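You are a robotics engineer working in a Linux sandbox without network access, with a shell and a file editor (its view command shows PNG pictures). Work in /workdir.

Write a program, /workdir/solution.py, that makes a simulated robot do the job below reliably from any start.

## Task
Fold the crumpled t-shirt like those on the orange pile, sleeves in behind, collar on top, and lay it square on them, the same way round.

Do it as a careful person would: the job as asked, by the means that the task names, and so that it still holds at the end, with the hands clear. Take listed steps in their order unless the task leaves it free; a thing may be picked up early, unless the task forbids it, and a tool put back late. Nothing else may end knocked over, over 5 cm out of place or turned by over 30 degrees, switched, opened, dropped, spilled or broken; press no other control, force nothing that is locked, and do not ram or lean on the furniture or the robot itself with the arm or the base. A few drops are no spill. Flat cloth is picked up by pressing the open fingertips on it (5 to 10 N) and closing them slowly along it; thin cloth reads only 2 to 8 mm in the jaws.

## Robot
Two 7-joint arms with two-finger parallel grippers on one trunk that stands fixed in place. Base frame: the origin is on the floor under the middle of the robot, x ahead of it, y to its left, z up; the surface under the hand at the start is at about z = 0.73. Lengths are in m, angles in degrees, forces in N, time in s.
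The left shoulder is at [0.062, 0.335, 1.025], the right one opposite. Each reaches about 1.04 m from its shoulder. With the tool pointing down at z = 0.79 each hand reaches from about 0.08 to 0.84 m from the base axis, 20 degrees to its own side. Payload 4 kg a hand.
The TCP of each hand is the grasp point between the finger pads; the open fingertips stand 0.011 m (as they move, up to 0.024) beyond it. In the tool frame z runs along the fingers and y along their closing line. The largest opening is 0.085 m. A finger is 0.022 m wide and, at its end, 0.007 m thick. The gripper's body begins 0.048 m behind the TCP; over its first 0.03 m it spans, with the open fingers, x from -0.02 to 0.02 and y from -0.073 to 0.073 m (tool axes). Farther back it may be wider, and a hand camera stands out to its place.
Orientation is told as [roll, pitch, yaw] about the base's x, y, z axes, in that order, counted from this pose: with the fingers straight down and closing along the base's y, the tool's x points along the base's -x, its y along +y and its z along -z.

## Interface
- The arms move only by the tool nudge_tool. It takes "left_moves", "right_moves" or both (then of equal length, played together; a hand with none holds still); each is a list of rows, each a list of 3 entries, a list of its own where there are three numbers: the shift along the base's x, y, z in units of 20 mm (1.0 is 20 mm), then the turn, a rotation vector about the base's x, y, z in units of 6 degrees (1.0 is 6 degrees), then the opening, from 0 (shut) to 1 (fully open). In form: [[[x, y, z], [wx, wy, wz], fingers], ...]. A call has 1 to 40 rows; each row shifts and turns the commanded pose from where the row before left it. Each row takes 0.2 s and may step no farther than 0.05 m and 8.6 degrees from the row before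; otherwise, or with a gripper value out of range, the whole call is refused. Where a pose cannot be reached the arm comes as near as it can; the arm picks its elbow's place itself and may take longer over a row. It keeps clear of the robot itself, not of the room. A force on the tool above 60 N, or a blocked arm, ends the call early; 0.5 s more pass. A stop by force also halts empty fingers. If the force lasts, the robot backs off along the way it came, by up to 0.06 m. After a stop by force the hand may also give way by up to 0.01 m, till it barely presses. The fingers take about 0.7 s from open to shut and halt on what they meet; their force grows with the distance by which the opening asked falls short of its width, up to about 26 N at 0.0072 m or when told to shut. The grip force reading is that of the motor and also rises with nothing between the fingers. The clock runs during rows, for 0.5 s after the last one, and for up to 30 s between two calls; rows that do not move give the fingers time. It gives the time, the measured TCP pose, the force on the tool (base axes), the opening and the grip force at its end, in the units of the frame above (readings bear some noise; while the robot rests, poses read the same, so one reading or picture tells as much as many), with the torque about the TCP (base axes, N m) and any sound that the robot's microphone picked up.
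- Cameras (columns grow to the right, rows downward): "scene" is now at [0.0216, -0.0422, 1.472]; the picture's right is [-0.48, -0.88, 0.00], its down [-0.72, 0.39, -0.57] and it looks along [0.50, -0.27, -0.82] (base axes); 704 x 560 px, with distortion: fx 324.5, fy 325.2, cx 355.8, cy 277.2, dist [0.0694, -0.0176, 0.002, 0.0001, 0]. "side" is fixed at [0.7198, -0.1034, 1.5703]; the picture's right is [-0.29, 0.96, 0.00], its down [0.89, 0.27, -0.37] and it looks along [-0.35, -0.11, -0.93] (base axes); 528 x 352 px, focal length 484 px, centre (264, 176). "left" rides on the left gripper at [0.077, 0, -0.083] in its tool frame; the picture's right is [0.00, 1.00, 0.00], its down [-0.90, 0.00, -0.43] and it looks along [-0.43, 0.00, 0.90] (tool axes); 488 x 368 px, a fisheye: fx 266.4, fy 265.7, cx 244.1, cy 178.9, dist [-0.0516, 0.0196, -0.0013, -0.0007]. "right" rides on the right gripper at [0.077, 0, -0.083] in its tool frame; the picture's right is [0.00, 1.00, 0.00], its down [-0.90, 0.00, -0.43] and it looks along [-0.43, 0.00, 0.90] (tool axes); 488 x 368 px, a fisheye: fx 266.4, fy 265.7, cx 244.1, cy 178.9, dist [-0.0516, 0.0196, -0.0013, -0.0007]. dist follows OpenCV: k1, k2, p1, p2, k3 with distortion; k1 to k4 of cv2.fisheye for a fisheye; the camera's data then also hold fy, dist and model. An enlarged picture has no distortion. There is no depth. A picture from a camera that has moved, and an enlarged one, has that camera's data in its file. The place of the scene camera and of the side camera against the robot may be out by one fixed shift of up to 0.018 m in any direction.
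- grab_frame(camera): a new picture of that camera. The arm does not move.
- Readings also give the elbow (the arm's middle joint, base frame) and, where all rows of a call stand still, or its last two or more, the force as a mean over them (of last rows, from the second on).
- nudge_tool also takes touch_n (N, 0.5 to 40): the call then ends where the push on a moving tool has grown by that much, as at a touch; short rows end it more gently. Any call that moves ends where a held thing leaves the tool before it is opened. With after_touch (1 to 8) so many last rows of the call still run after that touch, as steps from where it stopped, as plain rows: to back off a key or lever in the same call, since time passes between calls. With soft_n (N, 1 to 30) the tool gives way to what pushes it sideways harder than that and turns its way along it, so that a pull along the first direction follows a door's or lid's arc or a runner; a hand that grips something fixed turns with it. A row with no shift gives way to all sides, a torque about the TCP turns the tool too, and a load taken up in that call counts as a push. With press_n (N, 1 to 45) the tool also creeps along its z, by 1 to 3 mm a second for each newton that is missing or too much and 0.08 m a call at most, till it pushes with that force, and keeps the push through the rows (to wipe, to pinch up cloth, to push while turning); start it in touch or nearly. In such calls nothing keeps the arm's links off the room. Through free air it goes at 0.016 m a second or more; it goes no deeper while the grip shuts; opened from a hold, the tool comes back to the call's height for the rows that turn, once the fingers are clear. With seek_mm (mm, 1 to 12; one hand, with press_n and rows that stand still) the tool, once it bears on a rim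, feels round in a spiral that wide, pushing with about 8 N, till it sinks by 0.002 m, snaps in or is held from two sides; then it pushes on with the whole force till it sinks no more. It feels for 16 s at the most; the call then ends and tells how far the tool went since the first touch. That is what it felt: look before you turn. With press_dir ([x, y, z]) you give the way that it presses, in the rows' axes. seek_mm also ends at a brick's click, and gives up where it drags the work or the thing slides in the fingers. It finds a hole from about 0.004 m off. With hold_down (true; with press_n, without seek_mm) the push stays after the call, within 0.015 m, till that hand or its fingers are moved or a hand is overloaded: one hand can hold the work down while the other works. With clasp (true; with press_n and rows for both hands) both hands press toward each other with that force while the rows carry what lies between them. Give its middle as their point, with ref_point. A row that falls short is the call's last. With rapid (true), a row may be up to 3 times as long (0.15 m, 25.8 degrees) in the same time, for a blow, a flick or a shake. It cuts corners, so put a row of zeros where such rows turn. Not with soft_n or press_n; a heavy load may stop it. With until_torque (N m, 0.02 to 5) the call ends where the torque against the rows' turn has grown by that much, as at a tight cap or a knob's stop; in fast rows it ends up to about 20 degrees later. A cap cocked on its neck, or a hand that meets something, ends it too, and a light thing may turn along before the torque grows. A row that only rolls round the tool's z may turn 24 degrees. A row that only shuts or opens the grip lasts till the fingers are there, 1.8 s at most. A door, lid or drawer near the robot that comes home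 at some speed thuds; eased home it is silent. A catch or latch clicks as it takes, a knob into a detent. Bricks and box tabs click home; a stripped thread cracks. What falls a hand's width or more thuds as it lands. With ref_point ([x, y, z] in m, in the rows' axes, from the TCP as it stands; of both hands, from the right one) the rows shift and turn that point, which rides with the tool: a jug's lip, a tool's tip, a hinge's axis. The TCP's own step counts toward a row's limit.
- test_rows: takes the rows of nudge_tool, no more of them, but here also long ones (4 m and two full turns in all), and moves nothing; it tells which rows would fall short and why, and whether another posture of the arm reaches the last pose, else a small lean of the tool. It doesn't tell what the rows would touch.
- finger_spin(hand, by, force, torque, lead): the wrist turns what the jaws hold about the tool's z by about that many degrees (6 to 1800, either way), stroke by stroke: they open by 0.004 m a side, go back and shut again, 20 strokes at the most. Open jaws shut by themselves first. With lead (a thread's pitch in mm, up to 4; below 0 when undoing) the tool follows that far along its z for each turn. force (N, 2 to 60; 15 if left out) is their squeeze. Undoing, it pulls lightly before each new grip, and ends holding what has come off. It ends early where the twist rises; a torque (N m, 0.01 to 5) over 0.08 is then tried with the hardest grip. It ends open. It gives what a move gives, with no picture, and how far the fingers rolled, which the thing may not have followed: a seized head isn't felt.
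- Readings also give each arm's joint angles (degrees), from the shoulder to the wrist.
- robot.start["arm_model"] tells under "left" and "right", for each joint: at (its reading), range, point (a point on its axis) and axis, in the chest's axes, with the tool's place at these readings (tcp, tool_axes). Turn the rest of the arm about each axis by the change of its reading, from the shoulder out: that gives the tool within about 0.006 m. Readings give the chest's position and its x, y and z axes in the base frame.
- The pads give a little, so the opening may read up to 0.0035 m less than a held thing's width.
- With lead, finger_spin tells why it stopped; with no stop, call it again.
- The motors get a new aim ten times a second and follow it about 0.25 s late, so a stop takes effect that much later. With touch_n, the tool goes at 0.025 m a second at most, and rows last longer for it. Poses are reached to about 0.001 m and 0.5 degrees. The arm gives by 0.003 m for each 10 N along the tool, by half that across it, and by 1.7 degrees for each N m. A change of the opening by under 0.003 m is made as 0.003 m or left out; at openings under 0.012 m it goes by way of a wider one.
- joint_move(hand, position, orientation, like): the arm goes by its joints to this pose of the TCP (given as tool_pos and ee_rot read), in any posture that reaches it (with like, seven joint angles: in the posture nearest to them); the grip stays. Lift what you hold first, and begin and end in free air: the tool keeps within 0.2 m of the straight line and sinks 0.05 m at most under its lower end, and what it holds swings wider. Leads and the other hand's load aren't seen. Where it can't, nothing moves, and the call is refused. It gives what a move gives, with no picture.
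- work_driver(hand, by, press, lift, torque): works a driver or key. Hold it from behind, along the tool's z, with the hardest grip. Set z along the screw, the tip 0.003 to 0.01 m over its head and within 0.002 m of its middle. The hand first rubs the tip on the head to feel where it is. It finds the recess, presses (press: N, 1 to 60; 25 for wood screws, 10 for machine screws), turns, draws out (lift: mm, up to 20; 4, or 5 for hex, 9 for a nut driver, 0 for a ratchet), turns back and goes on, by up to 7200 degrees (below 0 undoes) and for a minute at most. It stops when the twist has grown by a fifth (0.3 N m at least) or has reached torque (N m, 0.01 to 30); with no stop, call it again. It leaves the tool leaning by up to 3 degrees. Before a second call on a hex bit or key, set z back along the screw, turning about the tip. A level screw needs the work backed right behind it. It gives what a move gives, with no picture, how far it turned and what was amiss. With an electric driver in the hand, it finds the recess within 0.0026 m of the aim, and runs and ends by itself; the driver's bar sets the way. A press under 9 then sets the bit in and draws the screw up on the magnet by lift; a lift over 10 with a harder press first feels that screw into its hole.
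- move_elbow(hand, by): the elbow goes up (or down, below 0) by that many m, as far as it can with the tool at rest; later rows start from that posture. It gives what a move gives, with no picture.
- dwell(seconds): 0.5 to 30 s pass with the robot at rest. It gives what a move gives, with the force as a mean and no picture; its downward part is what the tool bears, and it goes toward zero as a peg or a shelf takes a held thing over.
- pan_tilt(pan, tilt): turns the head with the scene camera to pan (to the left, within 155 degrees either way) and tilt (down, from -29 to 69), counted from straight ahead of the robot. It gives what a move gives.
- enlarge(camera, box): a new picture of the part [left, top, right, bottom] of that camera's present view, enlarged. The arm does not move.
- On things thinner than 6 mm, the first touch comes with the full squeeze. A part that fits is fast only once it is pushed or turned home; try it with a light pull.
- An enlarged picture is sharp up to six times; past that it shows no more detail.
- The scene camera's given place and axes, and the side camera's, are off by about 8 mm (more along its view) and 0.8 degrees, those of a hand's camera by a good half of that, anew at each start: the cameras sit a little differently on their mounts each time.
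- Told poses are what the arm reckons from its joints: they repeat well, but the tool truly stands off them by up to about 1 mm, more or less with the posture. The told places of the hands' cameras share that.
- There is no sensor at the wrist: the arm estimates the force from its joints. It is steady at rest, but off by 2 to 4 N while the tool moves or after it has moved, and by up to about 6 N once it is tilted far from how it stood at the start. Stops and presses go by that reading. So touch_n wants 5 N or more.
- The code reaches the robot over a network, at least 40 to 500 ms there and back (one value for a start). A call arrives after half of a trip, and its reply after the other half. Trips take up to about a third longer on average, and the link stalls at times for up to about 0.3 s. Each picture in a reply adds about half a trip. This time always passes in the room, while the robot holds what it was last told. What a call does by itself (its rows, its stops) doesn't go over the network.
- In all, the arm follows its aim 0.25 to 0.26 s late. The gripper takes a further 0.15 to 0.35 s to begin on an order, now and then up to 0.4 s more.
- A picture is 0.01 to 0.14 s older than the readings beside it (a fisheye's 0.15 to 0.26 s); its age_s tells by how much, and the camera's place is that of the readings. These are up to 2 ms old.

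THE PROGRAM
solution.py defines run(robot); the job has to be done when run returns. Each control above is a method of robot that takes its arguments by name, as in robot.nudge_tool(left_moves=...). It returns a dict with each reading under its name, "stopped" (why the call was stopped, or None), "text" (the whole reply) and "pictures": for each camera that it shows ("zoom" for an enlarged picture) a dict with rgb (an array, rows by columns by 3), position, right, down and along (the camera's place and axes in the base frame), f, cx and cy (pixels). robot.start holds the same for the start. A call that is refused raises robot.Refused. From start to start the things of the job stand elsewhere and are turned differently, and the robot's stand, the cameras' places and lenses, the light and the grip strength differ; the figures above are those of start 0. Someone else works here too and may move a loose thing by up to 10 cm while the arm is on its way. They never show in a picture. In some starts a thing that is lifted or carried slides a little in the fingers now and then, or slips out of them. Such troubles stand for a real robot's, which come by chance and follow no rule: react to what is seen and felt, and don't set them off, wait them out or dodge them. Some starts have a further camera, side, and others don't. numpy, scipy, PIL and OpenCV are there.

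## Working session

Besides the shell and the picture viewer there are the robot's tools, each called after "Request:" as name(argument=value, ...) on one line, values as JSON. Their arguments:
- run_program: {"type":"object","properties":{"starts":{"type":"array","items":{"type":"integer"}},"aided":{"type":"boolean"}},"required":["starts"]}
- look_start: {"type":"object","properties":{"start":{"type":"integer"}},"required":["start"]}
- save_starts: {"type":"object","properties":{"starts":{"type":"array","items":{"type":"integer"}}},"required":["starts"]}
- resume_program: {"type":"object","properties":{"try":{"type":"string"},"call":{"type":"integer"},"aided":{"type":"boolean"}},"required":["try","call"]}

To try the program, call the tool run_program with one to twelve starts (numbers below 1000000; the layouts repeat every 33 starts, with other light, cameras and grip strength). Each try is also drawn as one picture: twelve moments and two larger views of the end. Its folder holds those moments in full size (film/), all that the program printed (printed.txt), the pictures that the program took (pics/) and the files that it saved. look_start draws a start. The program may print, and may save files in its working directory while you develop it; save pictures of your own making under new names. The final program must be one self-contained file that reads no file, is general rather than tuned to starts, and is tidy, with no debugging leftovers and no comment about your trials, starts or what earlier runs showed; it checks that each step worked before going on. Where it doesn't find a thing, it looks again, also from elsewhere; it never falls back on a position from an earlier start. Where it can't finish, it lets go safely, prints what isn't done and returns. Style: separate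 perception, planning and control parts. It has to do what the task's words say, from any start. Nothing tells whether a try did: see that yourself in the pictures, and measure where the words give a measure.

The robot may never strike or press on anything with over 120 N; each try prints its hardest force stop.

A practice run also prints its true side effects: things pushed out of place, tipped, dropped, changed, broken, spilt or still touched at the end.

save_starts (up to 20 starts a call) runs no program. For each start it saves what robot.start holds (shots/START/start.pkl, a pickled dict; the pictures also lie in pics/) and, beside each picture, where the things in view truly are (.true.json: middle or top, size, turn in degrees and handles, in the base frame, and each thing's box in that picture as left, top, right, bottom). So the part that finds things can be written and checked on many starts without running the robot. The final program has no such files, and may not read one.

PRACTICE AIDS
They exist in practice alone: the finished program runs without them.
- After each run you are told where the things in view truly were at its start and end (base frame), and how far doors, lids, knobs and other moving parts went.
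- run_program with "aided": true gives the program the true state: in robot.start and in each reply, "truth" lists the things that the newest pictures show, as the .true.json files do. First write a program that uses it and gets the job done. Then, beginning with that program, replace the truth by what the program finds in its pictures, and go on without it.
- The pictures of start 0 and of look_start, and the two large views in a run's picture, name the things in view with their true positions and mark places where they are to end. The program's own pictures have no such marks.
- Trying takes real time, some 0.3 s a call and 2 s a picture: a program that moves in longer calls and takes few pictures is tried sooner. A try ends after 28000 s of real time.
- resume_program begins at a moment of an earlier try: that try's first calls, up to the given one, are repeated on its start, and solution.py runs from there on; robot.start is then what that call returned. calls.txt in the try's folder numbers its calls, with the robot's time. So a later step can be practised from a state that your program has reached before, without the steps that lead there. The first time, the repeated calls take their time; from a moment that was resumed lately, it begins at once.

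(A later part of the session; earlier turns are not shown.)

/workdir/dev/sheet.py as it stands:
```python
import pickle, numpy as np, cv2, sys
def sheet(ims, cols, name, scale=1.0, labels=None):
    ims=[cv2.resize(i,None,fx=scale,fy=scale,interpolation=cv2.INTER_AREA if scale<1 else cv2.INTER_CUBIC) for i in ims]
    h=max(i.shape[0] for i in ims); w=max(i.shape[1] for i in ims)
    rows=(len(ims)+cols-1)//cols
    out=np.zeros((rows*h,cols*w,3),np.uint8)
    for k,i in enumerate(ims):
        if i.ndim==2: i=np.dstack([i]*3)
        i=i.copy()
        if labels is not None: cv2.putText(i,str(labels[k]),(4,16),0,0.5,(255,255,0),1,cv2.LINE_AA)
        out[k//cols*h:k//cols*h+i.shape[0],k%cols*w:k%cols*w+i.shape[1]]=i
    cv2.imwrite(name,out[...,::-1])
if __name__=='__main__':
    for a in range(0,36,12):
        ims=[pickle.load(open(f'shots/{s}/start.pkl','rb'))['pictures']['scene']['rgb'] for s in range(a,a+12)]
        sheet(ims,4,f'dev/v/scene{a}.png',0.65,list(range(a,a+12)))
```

View /workdir/dev/v/a.png

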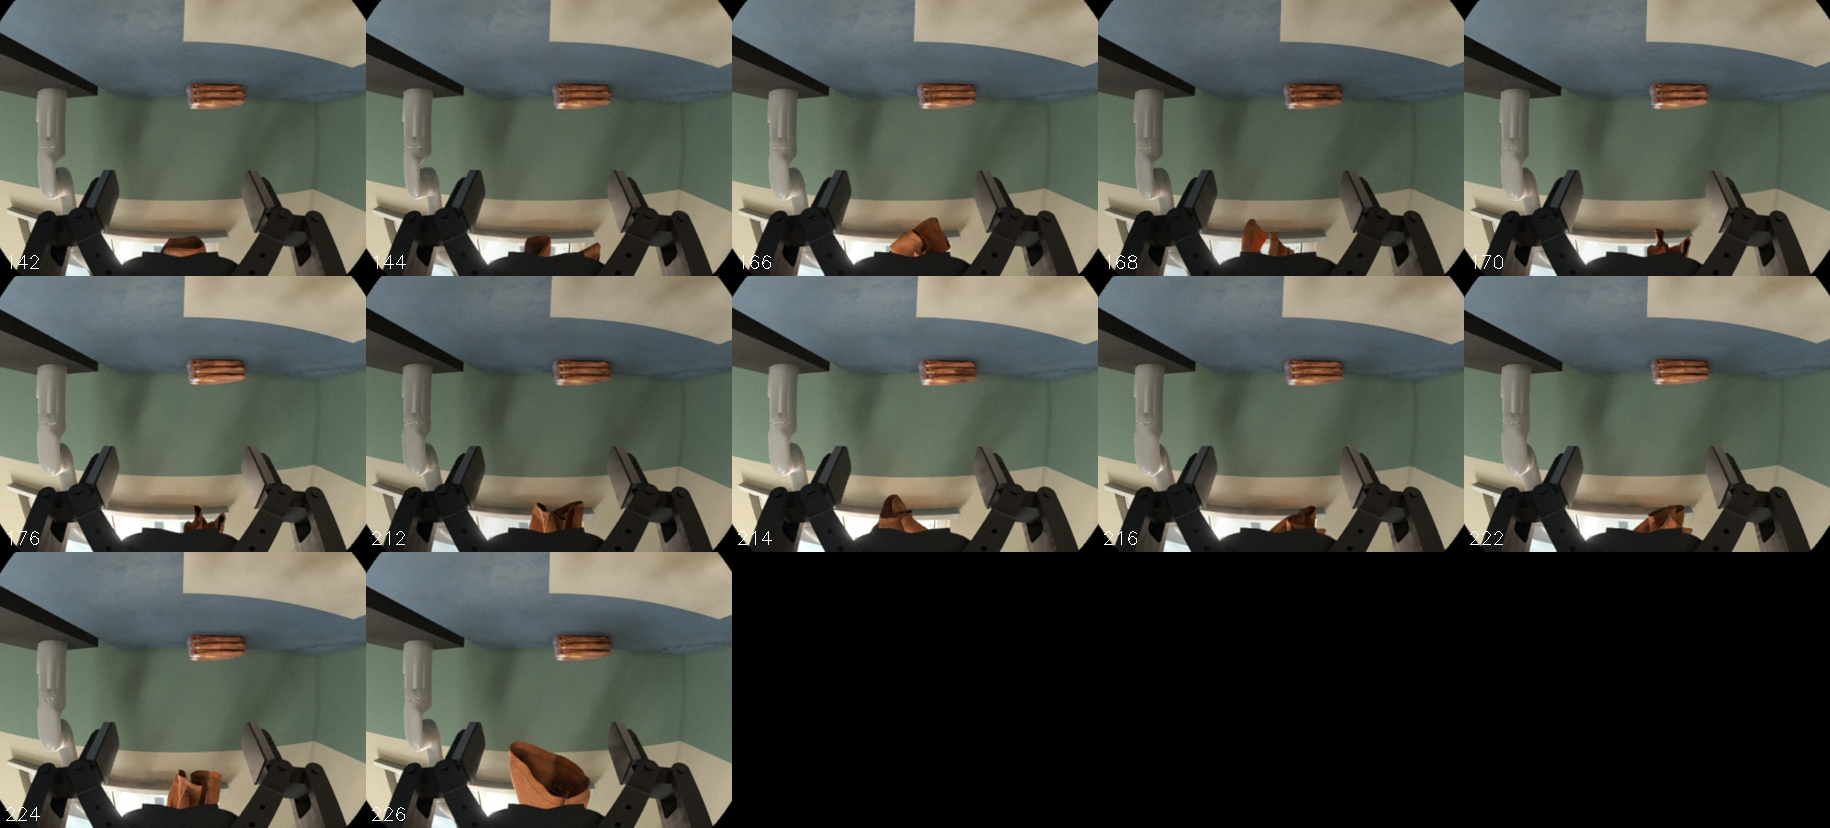

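Request:
run_program(starts=[649,650,652,653,654,656,657,658,659,670,675,684])

```text
start 649: the program ran to its end; ended at 430 s after 168 calls; force stops 0; side effects: none; picture: runs/050_start649/film.png
truly, at the start (base frame, m): crumpled t-shirt middle [0.616, -0.072, 0.75], its own corners (two of the hem, then the upper outer ends) [[0.676, -0.169, 0.732], [0.578, -0.096, 0.731], [0.616, -0.005, 0.731], [0.695, -0.08, 0.737]], the middle of its top edge [0.637, -0.113, 0.742], 27% lying open; folded orange t-shirt middle [0.61, -0.336, 0.78], turned -90.0 degrees; folded orange t-shirt middle [0.615, -0.332, 0.76], turned -89.0 degrees; folded orange t-shirt middle [0.608, -0.34, 0.74], turned -91.0 degrees; red peg middle [0.52, 0.387, 0.774], turned -90.0 degrees; red peg middle [0.56, 0.387, 0.774], turned -90.0 degrees; red peg middle [0.6, 0.387, 0.774], turned -90.0 degrees; red peg middle [0.64, 0.387, 0.774], turned -90.0 degrees; red peg middle [0.68, 0.387, 0.774], turned -90.0 degrees
truly, at the end (base frame, m): crumpled t-shirt middle [0.605, -0.335, 0.803], its own corners (two of the hem, then the upper outer ends) [[0.691, -0.269, 0.793], [0.688, -0.412, 0.795], [0.63, -0.309, 0.795], [0.615, -0.36, 0.799]], the middle of its top edge [0.687, -0.335, 0.792], 28% lying open; red peg middle [0.52, 0.387, 0.774], turned -90.0 degrees; red peg middle [0.56, 0.387, 0.774], turned -90.0 degrees; folded orange t-shirt middle [0.61, -0.336, 0.78], turned -90.0 degrees; red peg middle [0.6, 0.387, 0.774], turned -90.0 degrees; folded orange t-shirt middle [0.615, -0.332, 0.76], turned -89.0 degrees; folded orange t-shirt middle [0.608, -0.34, 0.74], turned -91.0 degrees; red peg middle [0.64, 0.387, 0.774], turned -90.0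 degrees; red peg middle [0.68, 0.387, 0.774], turned -90.0 degrees
The shirt lies folded on the pile.

start 650: the program ran to its end; ended at 365 s after 140 calls; force stops 0; side effects: none; picture: runs/050_start650/film.png
truly, at the start (base frame, m): crumpled t-shirt middle [0.5, -0.213, 0.75], its own corners (two of the hem, then the upper outer ends) [[0.573, -0.301, 0.732], [0.466, -0.242, 0.731], [0.491, -0.147, 0.731], [0.579, -0.21, 0.737]], the middle of its top edge [0.527, -0.251, 0.742], 26% lying open; folded orange t-shirt middle [0.56, -0.486, 0.78], turned -90.0 degrees; red peg middle [0.47, 0.237, 0.774], turned -90.0 degrees; folded orange t-shirt middle [0.565, -0.482, 0.76], turned -89.0 degrees; red peg middle [0.51, 0.237, 0.774], turned -90.0 degrees; folded orange t-shirt middle [0.558, -0.49, 0.74], turned -91.0 degrees; red peg middle [0.55, 0.237, 0.774], turned -90.0 degrees; red peg middle [0.59, 0.237, 0.774], turned -90.0 degrees
truly, at the end (base frame, m): crumpled t-shirt middle [0.549, -0.488, 0.804], its own corners (two of the hem, then the upper outer ends) [[0.642, -0.453, 0.801], [0.634, -0.534, 0.796], [0.567, -0.476, 0.798], [0.561, -0.516, 0.803]], the middle of its top edge [0.634, -0.498, 0.798], 26% lying open; red peg middle [0.47, 0.237, 0.774], turned -90.0 degrees; red peg middle [0.51, 0.237, 0.774], turned -90.0 degrees; red peg middle [0.55, 0.237, 0.774], turned -90.0 degrees; folded orange t-shirt middle [0.56, -0.486, 0.78], turned -90.0 degrees; folded orange t-shirt middle [0.565, -0.482, 0.76], turned -89.0 degrees; folded orange t-shirt middle [0.558, -0.49, 0.74], turned -91.0 degrees; red peg middle [0.59, 0.237, 0.774], turned -90.0 degrees; red peg middle [0.63, 0.237, 0.774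], turned -90.0 degrees
The shirt lies folded on the pile.

start 652: the program ran to its end; ended at 322 s after 140 calls; force stops 0; side effects: none; picture: runs/050_start652/film.png
truly, at the start (base frame, m): crumpled t-shirt middle [0.641, -0.23, 0.75], its own corners (two of the hem, then the upper outer ends) [[0.708, -0.323, 0.732], [0.605, -0.257, 0.731], [0.636, -0.164, 0.731], [0.72, -0.233, 0.737]], the middle of its top edge [0.665, -0.27, 0.742], 26% lying open; red peg middle [0.52, 0.237, 0.774], turned -90.0 degrees; red peg middle [0.56, 0.237, 0.774], turned -90.0 degrees; red peg middle [0.6, 0.237, 0.774], turned -90.0 degrees; red peg middle [0.64, 0.237, 0.774], turned -90.0 degrees; folded orange t-shirt middle [0.61, -0.486, 0.78], turned -90.0 degrees; red peg middle [0.68, 0.237, 0.774], turned -90.0 degrees; folded orange t-shirt middle [0.615, -0.482, 0.76], turned -89.0 degrees; folded orange t-shirt middle [0.608, -0.49, 0.74], turned -91.0 degrees; red peg middle [0.72, 0.237, 0.774], turned -90.0 degrees
truly, at the end (base frame, m): crumpled t-shirt middle [0.603, -0.485, 0.805], its own corners (two of the hem, then the upper outer ends) [[0.698, -0.441, 0.799], [0.682, -0.546, 0.795], [0.621, -0.48, 0.795], [0.614, -0.533, 0.809]], the middle of its top edge [0.686, -0.491, 0.802], 26% lying open; red peg middle [0.52, 0.237, 0.774], turned -90.0 degrees; red peg middle [0.56, 0.237, 0.774], turned -90.0 degrees; red peg middle [0.6, 0.237, 0.774], turned -90.0 degrees; folded orange t-shirt middle [0.61, -0.486, 0.78], turned -90.0 degrees; folded orange t-shirt middle [0.615, -0.482, 0.76], turned -89.0 degrees; folded orange t-shirt middle [0.608, -0.49, 0.74], turned -91.0 degrees; red peg middle [0.64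, 0.237, 0.774], turned -90.0 degrees
The shirt lies folded on the pile.

start 653: the program ran to its end; ended at 370 s after 141 calls; force stops 0; side effects: none; picture: runs/050_start653/film.png
truly, at the start (base frame, m): crumpled t-shirt middle [0.704, -0.289, 0.75], its own corners (two of the hem, then the upper outer ends) [[0.786, -0.369, 0.732], [0.674, -0.322, 0.731], [0.688, -0.224, 0.731], [0.783, -0.277, 0.737]], the middle of its top edge [0.735, -0.324, 0.742], 26% lying open; folded orange t-shirt middle [0.71, -0.536, 0.78], turned -90.0 degrees; folded orange t-shirt middle [0.715, -0.532, 0.76], turned -89.0 degrees; folded orange t-shirt middle [0.708, -0.54, 0.74], turned -91.0 degrees; red peg middle [0.62, 0.187, 0.774], turned -90.0 degrees; red peg middle [0.66, 0.187, 0.774], turned -90.0 degrees; red peg middle [0.7, 0.187, 0.774], turned -90.0 degrees
truly, at the end (base frame, m): crumpled t-shirt middle [0.701, -0.535, 0.802], its own corners (two of the hem, then the upper outer ends) [[0.78, -0.468, 0.797], [0.791, -0.586, 0.801], [0.732, -0.513, 0.799], [0.728, -0.556, 0.8]], the middle of its top edge [0.782, -0.538, 0.797], 29% lying open; red peg middle [0.62, 0.187, 0.774], turned -90.0 degrees
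The shirt lies folded on the pile.

start 654: the program ran to its end; ended at 394 s after 139 calls; force stops 0; side effects: none; picture: runs/050_start654/film.png
truly, at the start (base frame, m): crumpled t-shirt middle [0.672, -0.104, 0.75], its own corners (two of the hem, then the upper outer ends) [[0.752, -0.187, 0.732], [0.64, -0.137, 0.731], [0.657, -0.039, 0.731], [0.751, -0.095, 0.737]], the middle of its top edge [0.702, -0.14, 0.742], 27% lying open; folded orange t-shirt middle [0.71, -0.386, 0.78], turned -90.0 degrees; red peg middle [0.62, 0.337, 0.774], turned -90.0 degrees; folded orange t-shirt middle [0.715, -0.382, 0.76], turned -89.0 degrees; red peg middle [0.66, 0.337, 0.774], turned -90.0 degrees; folded orange t-shirt middle [0.708, -0.39, 0.74], turned -91.0 degrees; red peg middle [0.7, 0.337, 0.774], turned -90.0 degrees
truly, at the end (base frame, m): crumpled t-shirt middle [0.702, -0.389, 0.803], its own corners (two of the hem, then the upper outer ends) [[0.795, -0.35, 0.798], [0.782, -0.449, 0.795], [0.724, -0.338, 0.802], [0.708, -0.418, 0.805]], the middle of its top edge [0.785, -0.39, 0.8], 26% lying open; red peg middle [0.62, 0.337, 0.774], turned -90.0 degrees; red peg middle [0.66, 0.337, 0.774], turned -90.0 degrees
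The shirt lies folded on the pile.

start 656: the program ran to its end; ended at 364 s after 143 calls; force stops 0; side effects: none; picture: runs/050_start656/film.png
truly, at the start (base frame, m): crumpled t-shirt middle [0.641, -0.152, 0.75], its own corners (two of the hem, then the upper outer ends) [[0.735, -0.218, 0.732], [0.617, -0.19, 0.731], [0.615, -0.091, 0.731], [0.717, -0.128, 0.737]], the middle of its top edge [0.677, -0.182, 0.742], 26% lying open; folded orange t-shirt middle [0.66, -0.436, 0.78], turned -90.0 degrees; red peg middle [0.57, 0.287, 0.774], turned -90.0 degrees; red peg middle [0.61, 0.287, 0.774], turned -90.0 degrees; folded orange t-shirt middle [0.666, -0.431, 0.76], turned -89.0 degrees; red peg middle [0.65, 0.287, 0.774], turned -90.0 degrees; folded orange t-shirt middle [0.658, -0.44, 0.74], turned -91.0 degrees; red peg middle [0.69, 0.287, 0.774], turned -90.0 degrees; red peg middle [0.73, 0.287, 0.774], turned -90.0 degrees; red peg middle [0.77, 0.287, 0.774], turned -90.0 degrees
truly, at the end (base frame, m): crumpled t-shirt middle [0.652, -0.433, 0.802], its own corners (two of the hem, then the upper outer ends) [[0.742, -0.376, 0.798], [0.735, -0.487, 0.796], [0.677, -0.395, 0.798], [0.675, -0.461, 0.807]], the middle of its top edge [0.732, -0.439, 0.796], 27% lying open; red peg middle [0.57, 0.287, 0.774], turned -90.0 degrees; red peg middle [0.61, 0.287, 0.774], turned -90.0 degrees; red peg middle [0.65, 0.287, 0.774], turned -90.0 degrees; folded orange t-shirt middle [0.66, -0.436, 0.78], turned -90.0 degrees; folded orange t-shirt middle [0.666, -0.431, 0.76], turned -89.0 degrees; folded orange t-shirt middle [0.658, -0.44, 0.74], turned -91.0 degrees
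The shirt lies folded on the pile.

start 657: the program ran to its end; ended at 381 s after 139 calls; force stops 0; side effects: none; picture: runs/050_start657/film.png
truly, at the start (base frame, m): crumpled t-shirt middle [0.611, -0.176, 0.75], its own corners (two of the hem, then the upper outer ends) [[0.644, -0.286, 0.732], [0.568, -0.191, 0.731], [0.628, -0.112, 0.731], [0.686, -0.205, 0.737]], the middle of its top edge [0.621, -0.222, 0.742], 26% lying open; folded orange t-shirt middle [0.61, -0.436, 0.78], turned -90.0 degrees; folded orange t-shirt middle [0.616, -0.431, 0.76], turned -89.0 degrees; folded orange t-shirt middle [0.608, -0.44, 0.74], turned -91.0 degrees; red peg middle [0.52, 0.287, 0.774], turned -90.0 degrees; red peg middle [0.56, 0.287, 0.774], turned -90.0 degrees
truly, at the end (base frame, m): crumpled t-shirt middle [0.597, -0.436, 0.803], its own corners (two of the hem, then the upper outer ends) [[0.695, -0.391, 0.805], [0.677, -0.498, 0.796], [0.63, -0.453, 0.795], [0.618, -0.423, 0.808]], the middle of its top edge [0.68, -0.424, 0.804], 28% lying open; red peg middle [0.52, 0.287, 0.774], turned -90.0 degrees; red peg middle [0.56, 0.287, 0.774], turned -90.0 degrees; red peg middle [0.6, 0.287, 0.774], turned -90.0 degrees; folded orange t-shirt middle [0.61, -0.436, 0.78], turned -90.0 degrees; folded orange t-shirt middle [0.616, -0.431, 0.76], turned -89.0 degrees; folded orange t-shirt middle [0.608, -0.44, 0.74], turned -91.0 degrees; red peg middle [0.64, 0.287, 0.774], turned -90.0 degrees
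The shirt lies folded on the pile.

start 658: the program ran to its end; ended at 371 s after 132 calls; force stops 0; side effects: none; picture: runs/050_start658/film.png
truly, at the start (base frame, m): crumpled t-shirt middle [0.673, -0.167, 0.75], its own corners (two of the hem, then the upper outer ends) [[0.7, -0.278, 0.732], [0.63, -0.179, 0.731], [0.693, -0.103, 0.731], [0.746, -0.198, 0.737]], the middle of its top edge [0.681, -0.213, 0.742], 26% lying open; folded orange t-shirt middle [0.61, -0.436, 0.78], turned -90.0 degrees; folded orange t-shirt middle [0.615, -0.432, 0.76], turned -89.0 degrees; folded orange t-shirt middle [0.608, -0.44, 0.74], turned -91.0 degrees; red peg middle [0.52, 0.287, 0.774], turned -90.0 degrees; red peg middle [0.56, 0.287, 0.774], turned -90.0 degrees; red peg middle [0.6, 0.287, 0.774], turned -90.0 degrees; red peg middle [0.64, 0.287, 0.774], turned -90.0 degrees; red peg middle [0.68, 0.287, 0.774], turned -90.0 degrees
truly, at the end (base frame, m): crumpled t-shirt middle [0.599, -0.431, 0.803], its own corners (two of the hem, then the upper outer ends) [[0.689, -0.39, 0.797], [0.681, -0.491, 0.799], [0.619, -0.409, 0.798], [0.621, -0.462, 0.804]], the middle of its top edge [0.678, -0.416, 0.8], 27% lying open; red peg middle [0.52, 0.287, 0.774], turned -90.0 degrees; red peg middle [0.56, 0.287, 0.774], turned -90.0 degrees; red peg middle [0.6, 0.287, 0.774], turned -90.0 degrees; folded orange t-shirt middle [0.61, -0.436, 0.78], turned -90.0 degrees; folded orange t-shirt middle [0.615, -0.432, 0.76], turned -89.0 degrees; folded orange t-shirt middle [0.608, -0.44, 0.74], turned -91.0 degrees; red peg middle [0.64, 0.287, 0.774], turned -90.0 degrees
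The shirt lies folded on the pile.

start 659: the program ran to its end; ended at 329 s after 133 calls; force stops 0; side effects: none; picture: runs/050_start659/film.png
truly, at the start (base frame, m): crumpled t-shirt middle [0.605, -0.213, 0.75], its own corners (two of the hem, then the upper outer ends) [[0.679, -0.3, 0.732], [0.571, -0.243, 0.731], [0.595, -0.147, 0.731], [0.684, -0.209, 0.737]], the middle of its top edge [0.632, -0.251, 0.742], 26% lying open; folded orange t-shirt middle [0.56, -0.486, 0.78], turned -90.0 degrees; folded orange t-shirt middle [0.565, -0.482, 0.76], turned -89.0 degrees; folded orange t-shirt middle [0.558, -0.49, 0.74], turned -91.0 degrees; red peg middle [0.47, 0.237, 0.774], turned -90.0 degrees; red peg middle [0.51, 0.237, 0.774], turned -90.0 degrees; red peg middle [0.55, 0.237, 0.774], turned -90.0 degrees
truly, at the end (base frame, m): crumpled t-shirt middle [0.546, -0.479, 0.804], its own corners (two of the hem, then the upper outer ends) [[0.64, -0.455, 0.8], [0.638, -0.522, 0.795], [0.553, -0.446, 0.799], [0.544, -0.488, 0.8]], the middle of its top edge [0.629, -0.477, 0.804], 25% lying open; red peg middle [0.47, 0.237, 0.774], turned -90.0 degrees; red peg middle [0.51, 0.237, 0.774], turned -90.0 degrees; red peg middle [0.55, 0.237, 0.774], turned -90.0 degrees; folded orange t-shirt middle [0.56, -0.486, 0.78], turned -90.0 degrees; folded orange t-shirt middle [0.565, -0.482, 0.76], turned -89.0 degrees; folded orange t-shirt middle [0.558, -0.49, 0.74], turned -91.0 degrees; red peg middle [0.59, 0.237, 0.774], turned -90.0 degrees; red peg middle [0.63, 0.237, 0.774], turned -90.0 degrees
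The shirt lies folded on the pile.

start 670: the program ran to its end; ended at 394 s after 161 calls; force stops 0; side effects: none; picture: runs/050_start670/film.png
truly, at the start (base frame, m): crumpled t-shirt middle [0.627, -0.084, 0.75], its own corners (two of the hem, then the upper outer ends) [[0.686, -0.183, 0.732], [0.589, -0.109, 0.731], [0.628, -0.018, 0.731], [0.706, -0.094, 0.737]], the middle of its top edge [0.648, -0.126, 0.742], 26% lying open; folded orange t-shirt middle [0.66, -0.336, 0.78], turned -90.0 degrees; folded orange t-shirt middle [0.666, -0.331, 0.76], turned -89.0 degrees; folded orange t-shirt middle [0.658, -0.34, 0.74], turned -91.0 degrees; red peg middle [0.57, 0.387, 0.774], turned -90.0 degrees; red peg middle [0.61, 0.387, 0.774], turned -90.0 degrees; red peg middle [0.65, 0.387, 0.774], turned -90.0 degrees; red peg middle [0.69, 0.387, 0.774], turned -90.0 degrees; red peg middle [0.73, 0.387, 0.774], turned -90.0 degrees; red peg middle [0.77, 0.387, 0.774], turned -90.0 degrees
truly, at the end (base frame, m): crumpled t-shirt middle [0.653, -0.335, 0.804], its own corners (two of the hem, then the upper outer ends) [[0.742, -0.274, 0.802], [0.721, -0.415, 0.795], [0.692, -0.322, 0.795], [0.68, -0.372, 0.805]], the middle of its top edge [0.734, -0.336, 0.794], 28% lying open; red peg middle [0.57, 0.387, 0.774], turned -90.0 degrees; red peg middle [0.61, 0.387, 0.774], turned -90.0 degrees; folded orange t-shirt middle [0.66, -0.336, 0.78], turned -90.0 degrees; red peg middle [0.65, 0.387, 0.774], turned -90.0 degrees; folded orange t-shirt middle [0.666, -0.331, 0.76], turned -89.0 degrees; folded orange t-shirt middle [0.658, -0.34, 0.74], turned -91.0 degrees
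The shirt lies folded on the pile.

start 675: the program ran to its end; ended at 358 s after 139 calls; force stops 0; side effects: none; picture: runs/050_start675/film.png
truly, at the start (base frame, m): crumpled t-shirt middle [0.52, -0.163, 0.75], its own corners (two of the hem, then the upper outer ends) [[0.571, -0.266, 0.732], [0.481, -0.184, 0.731], [0.527, -0.097, 0.731], [0.598, -0.178, 0.737]], the middle of its top edge [0.538, -0.207, 0.742], 27% lying open; folded orange t-shirt middle [0.56, -0.436, 0.78], turned -90.0 degrees; folded orange t-shirt middle [0.565, -0.432, 0.76], turned -89.0 degrees; folded orange t-shirt middle [0.558, -0.44, 0.74], turned -91.0 degrees; red peg middle [0.47, 0.287, 0.774], turned -90.0 degrees; red peg middle [0.51, 0.287, 0.774], turned -90.0 degrees; red peg middle [0.55, 0.287, 0.774], turned -90.0 degrees; red peg middle [0.59, 0.287, 0.774], turned -90.0 degrees
truly, at the end (base frame, m): crumpled t-shirt middle [0.552, -0.432, 0.805], its own corners (two of the hem, then the upper outer ends) [[0.642, -0.387, 0.797], [0.634, -0.498, 0.798], [0.573, -0.438, 0.796], [0.576, -0.466, 0.81]], the middle of its top edge [0.629, -0.435, 0.796], 27% lying open; red peg middle [0.47, 0.287, 0.774], turned -90.0 degrees; red peg middle [0.51, 0.287, 0.774], turned -90.0 degrees; red peg middle [0.55, 0.287, 0.774], turned -90.0 degrees; folded orange t-shirt middle [0.56, -0.436, 0.78], turned -90.0 degrees; folded orange t-shirt middle [0.565, -0.432, 0.76], turned -89.0 degrees; folded orange t-shirt middle [0.558, -0.44, 0.74], turned -91.0 degrees; red peg middle [0.59, 0.287, 0.774], turned -90.0 degrees; red peg middle [0.63, 0.287, 0.774], turned -90.0 degrees; red peg middle [0.67, 0.287, 0.774], turned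 -90.0 degrees
The shirt lies folded on the pile.

start 684: the program ran to its end; ended at 337 s after 142 calls; force stops 0; side effects: none; picture: runs/050_start684/film.png
truly, at the start (base frame, m): crumpled t-shirt middle [0.523, -0.087, 0.75], its own corners (two of the hem, then the upper outer ends) [[0.571, -0.191, 0.732], [0.483, -0.107, 0.731], [0.531, -0.021, 0.731], [0.601, -0.105, 0.737]], the middle of its top edge [0.539, -0.131, 0.742], 26% lying open; folded orange t-shirt middle [0.56, -0.336, 0.78], turned -90.0 degrees; folded orange t-shirt middle [0.566, -0.331, 0.76], turned -89.0 degrees; folded orange t-shirt middle [0.558, -0.34, 0.74], turned -91.0 degrees; red peg middle [0.51, 0.387, 0.774], turned -90.0 degrees; red peg middle [0.55, 0.387, 0.774], turned -90.0 degrees; red peg middle [0.47, 0.387, 0.774], turned -90.0 degrees; red peg middle [0.59, 0.387, 0.774], turned -90.0 degrees; red peg middle [0.63, 0.387, 0.774], turned -90.0 degrees; red peg middle [0.67, 0.387, 0.774], turned -90.0 degrees
truly, at the end (base frame, m): crumpled t-shirt middle [0.554, -0.335, 0.803], its own corners (two of the hem, then the upper outer ends) [[0.643, -0.298, 0.801], [0.636, -0.399, 0.804], [0.58, -0.298, 0.799], [0.586, -0.331, 0.803]], the middle of its top edge [0.636, -0.336, 0.802], 27% lying open; red peg middle [0.47, 0.387, 0.774], turned -90.0 degrees; red peg middle [0.51, 0.387, 0.774], turned -90.0 degrees; folded orange t-shirt middle [0.56, -0.336, 0.78], turned -90.0 degrees; red peg middle [0.55, 0.387, 0.774], turned -90.0 degrees; folded orange t-shirt middle [0.566, -0.331, 0.76], turned -89.0 degrees; folded orange t-shirt middle [0.558, -0.34, 0.74], turned -91.0 degrees; red peg middle [0.59,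 0.387, 0.774], turned -90.0 degrees; red peg middle [0.63, 0.387, 0.774], turned -90.0 degrees; red peg middle [0.67, 0.387, 0.774], turned -90.0 degrees
The shirt lies folded on the pile.
```

```bash
cd /workdir && cmp solution.py runs/050_start684/solution.py && echo same && python3 dev/judge.py 050 300 6
```

```text
same
649 beyond pile far 2 near -4 left 5 right 8 | size [174 163] turn -2 sticks out 9 print off middle 3
650 beyond pile far 1 near -7 left -5 right 7 | size [173 153] turn -4 sticks out 6 print off middle -7
652 beyond pile far 6 near -2 left -5 right 5 | size [174 150] turn -4 sticks out 7 print off middle 2
653 beyond pile far 3 near 2 left 12 right 5 | size [181 166] turn 6 sticks out 9 print off middle -3
654 beyond pile far 1 near 2 left -5 right 12 | size [176 155] turn -4 sticks out 11 print off middle -2
656 beyond pile far -2 near 1 left 6 right 6 | size [176 159] turn -2 sticks out 12 print off middle -1
657 beyond pile far -2 near 4 left 2 right 13 | size [175 164] turn -4 sticks out 9 print off middle 9
658 beyond pile far -4 near -1 left 12 right 3 | size [172 164] turn 0 sticks out 9 print off middle 8
659 beyond pile far -5 near -5 left 2 right -5 | size [167 157] turn 0 sticks out 2 print off middle 2
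670 beyond pile far -0 near 1 left 6 right 7 | size [178 160] turn -1 sticks out 9 print off middle 4
675 beyond pile far -2 near 4 left 7 right 4 | size [171 159] turn -4 sticks out 8 print off middle 3
684 beyond pile far 5 near -2 left 0 right 3 | size [177 155] turn -2 sticks out 7 print off middle 6
```

View /workdir/dev/v/a.png

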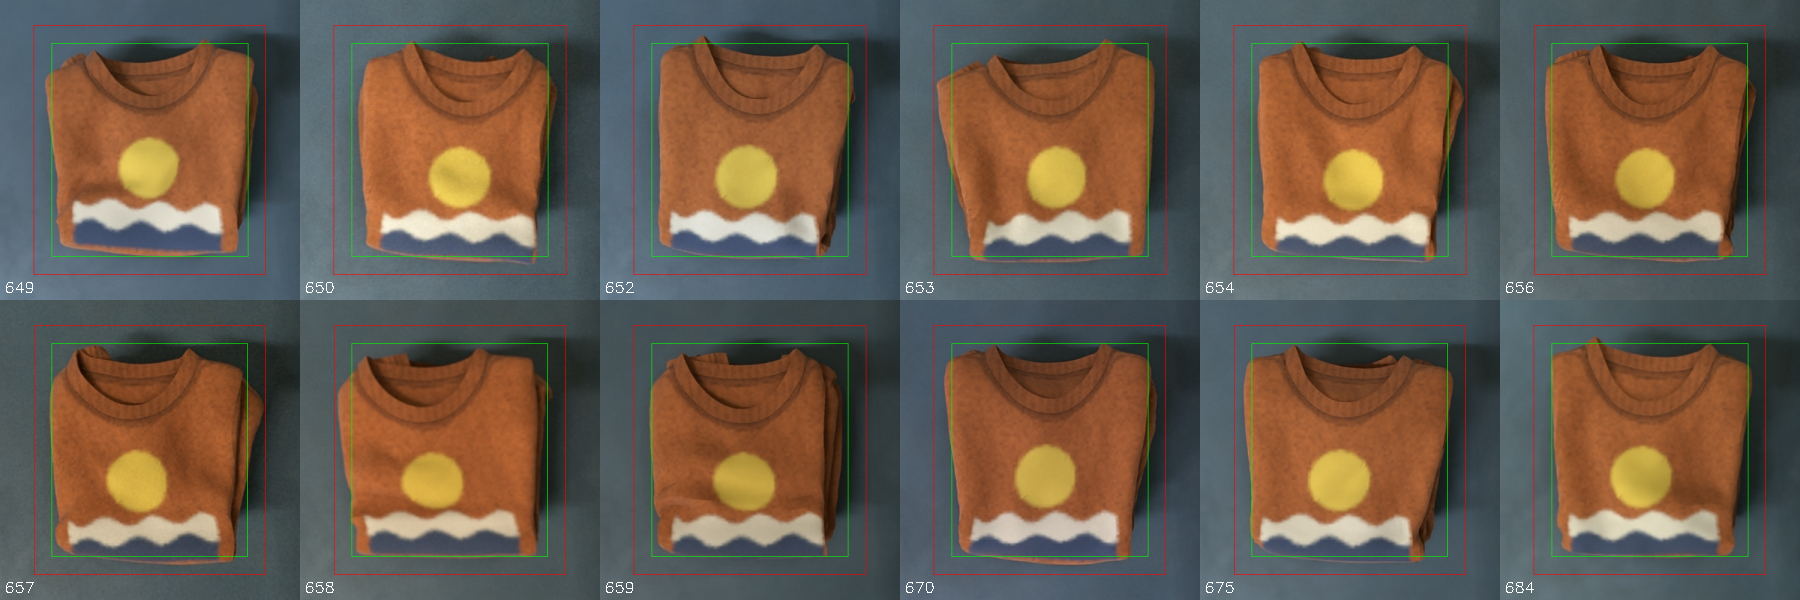

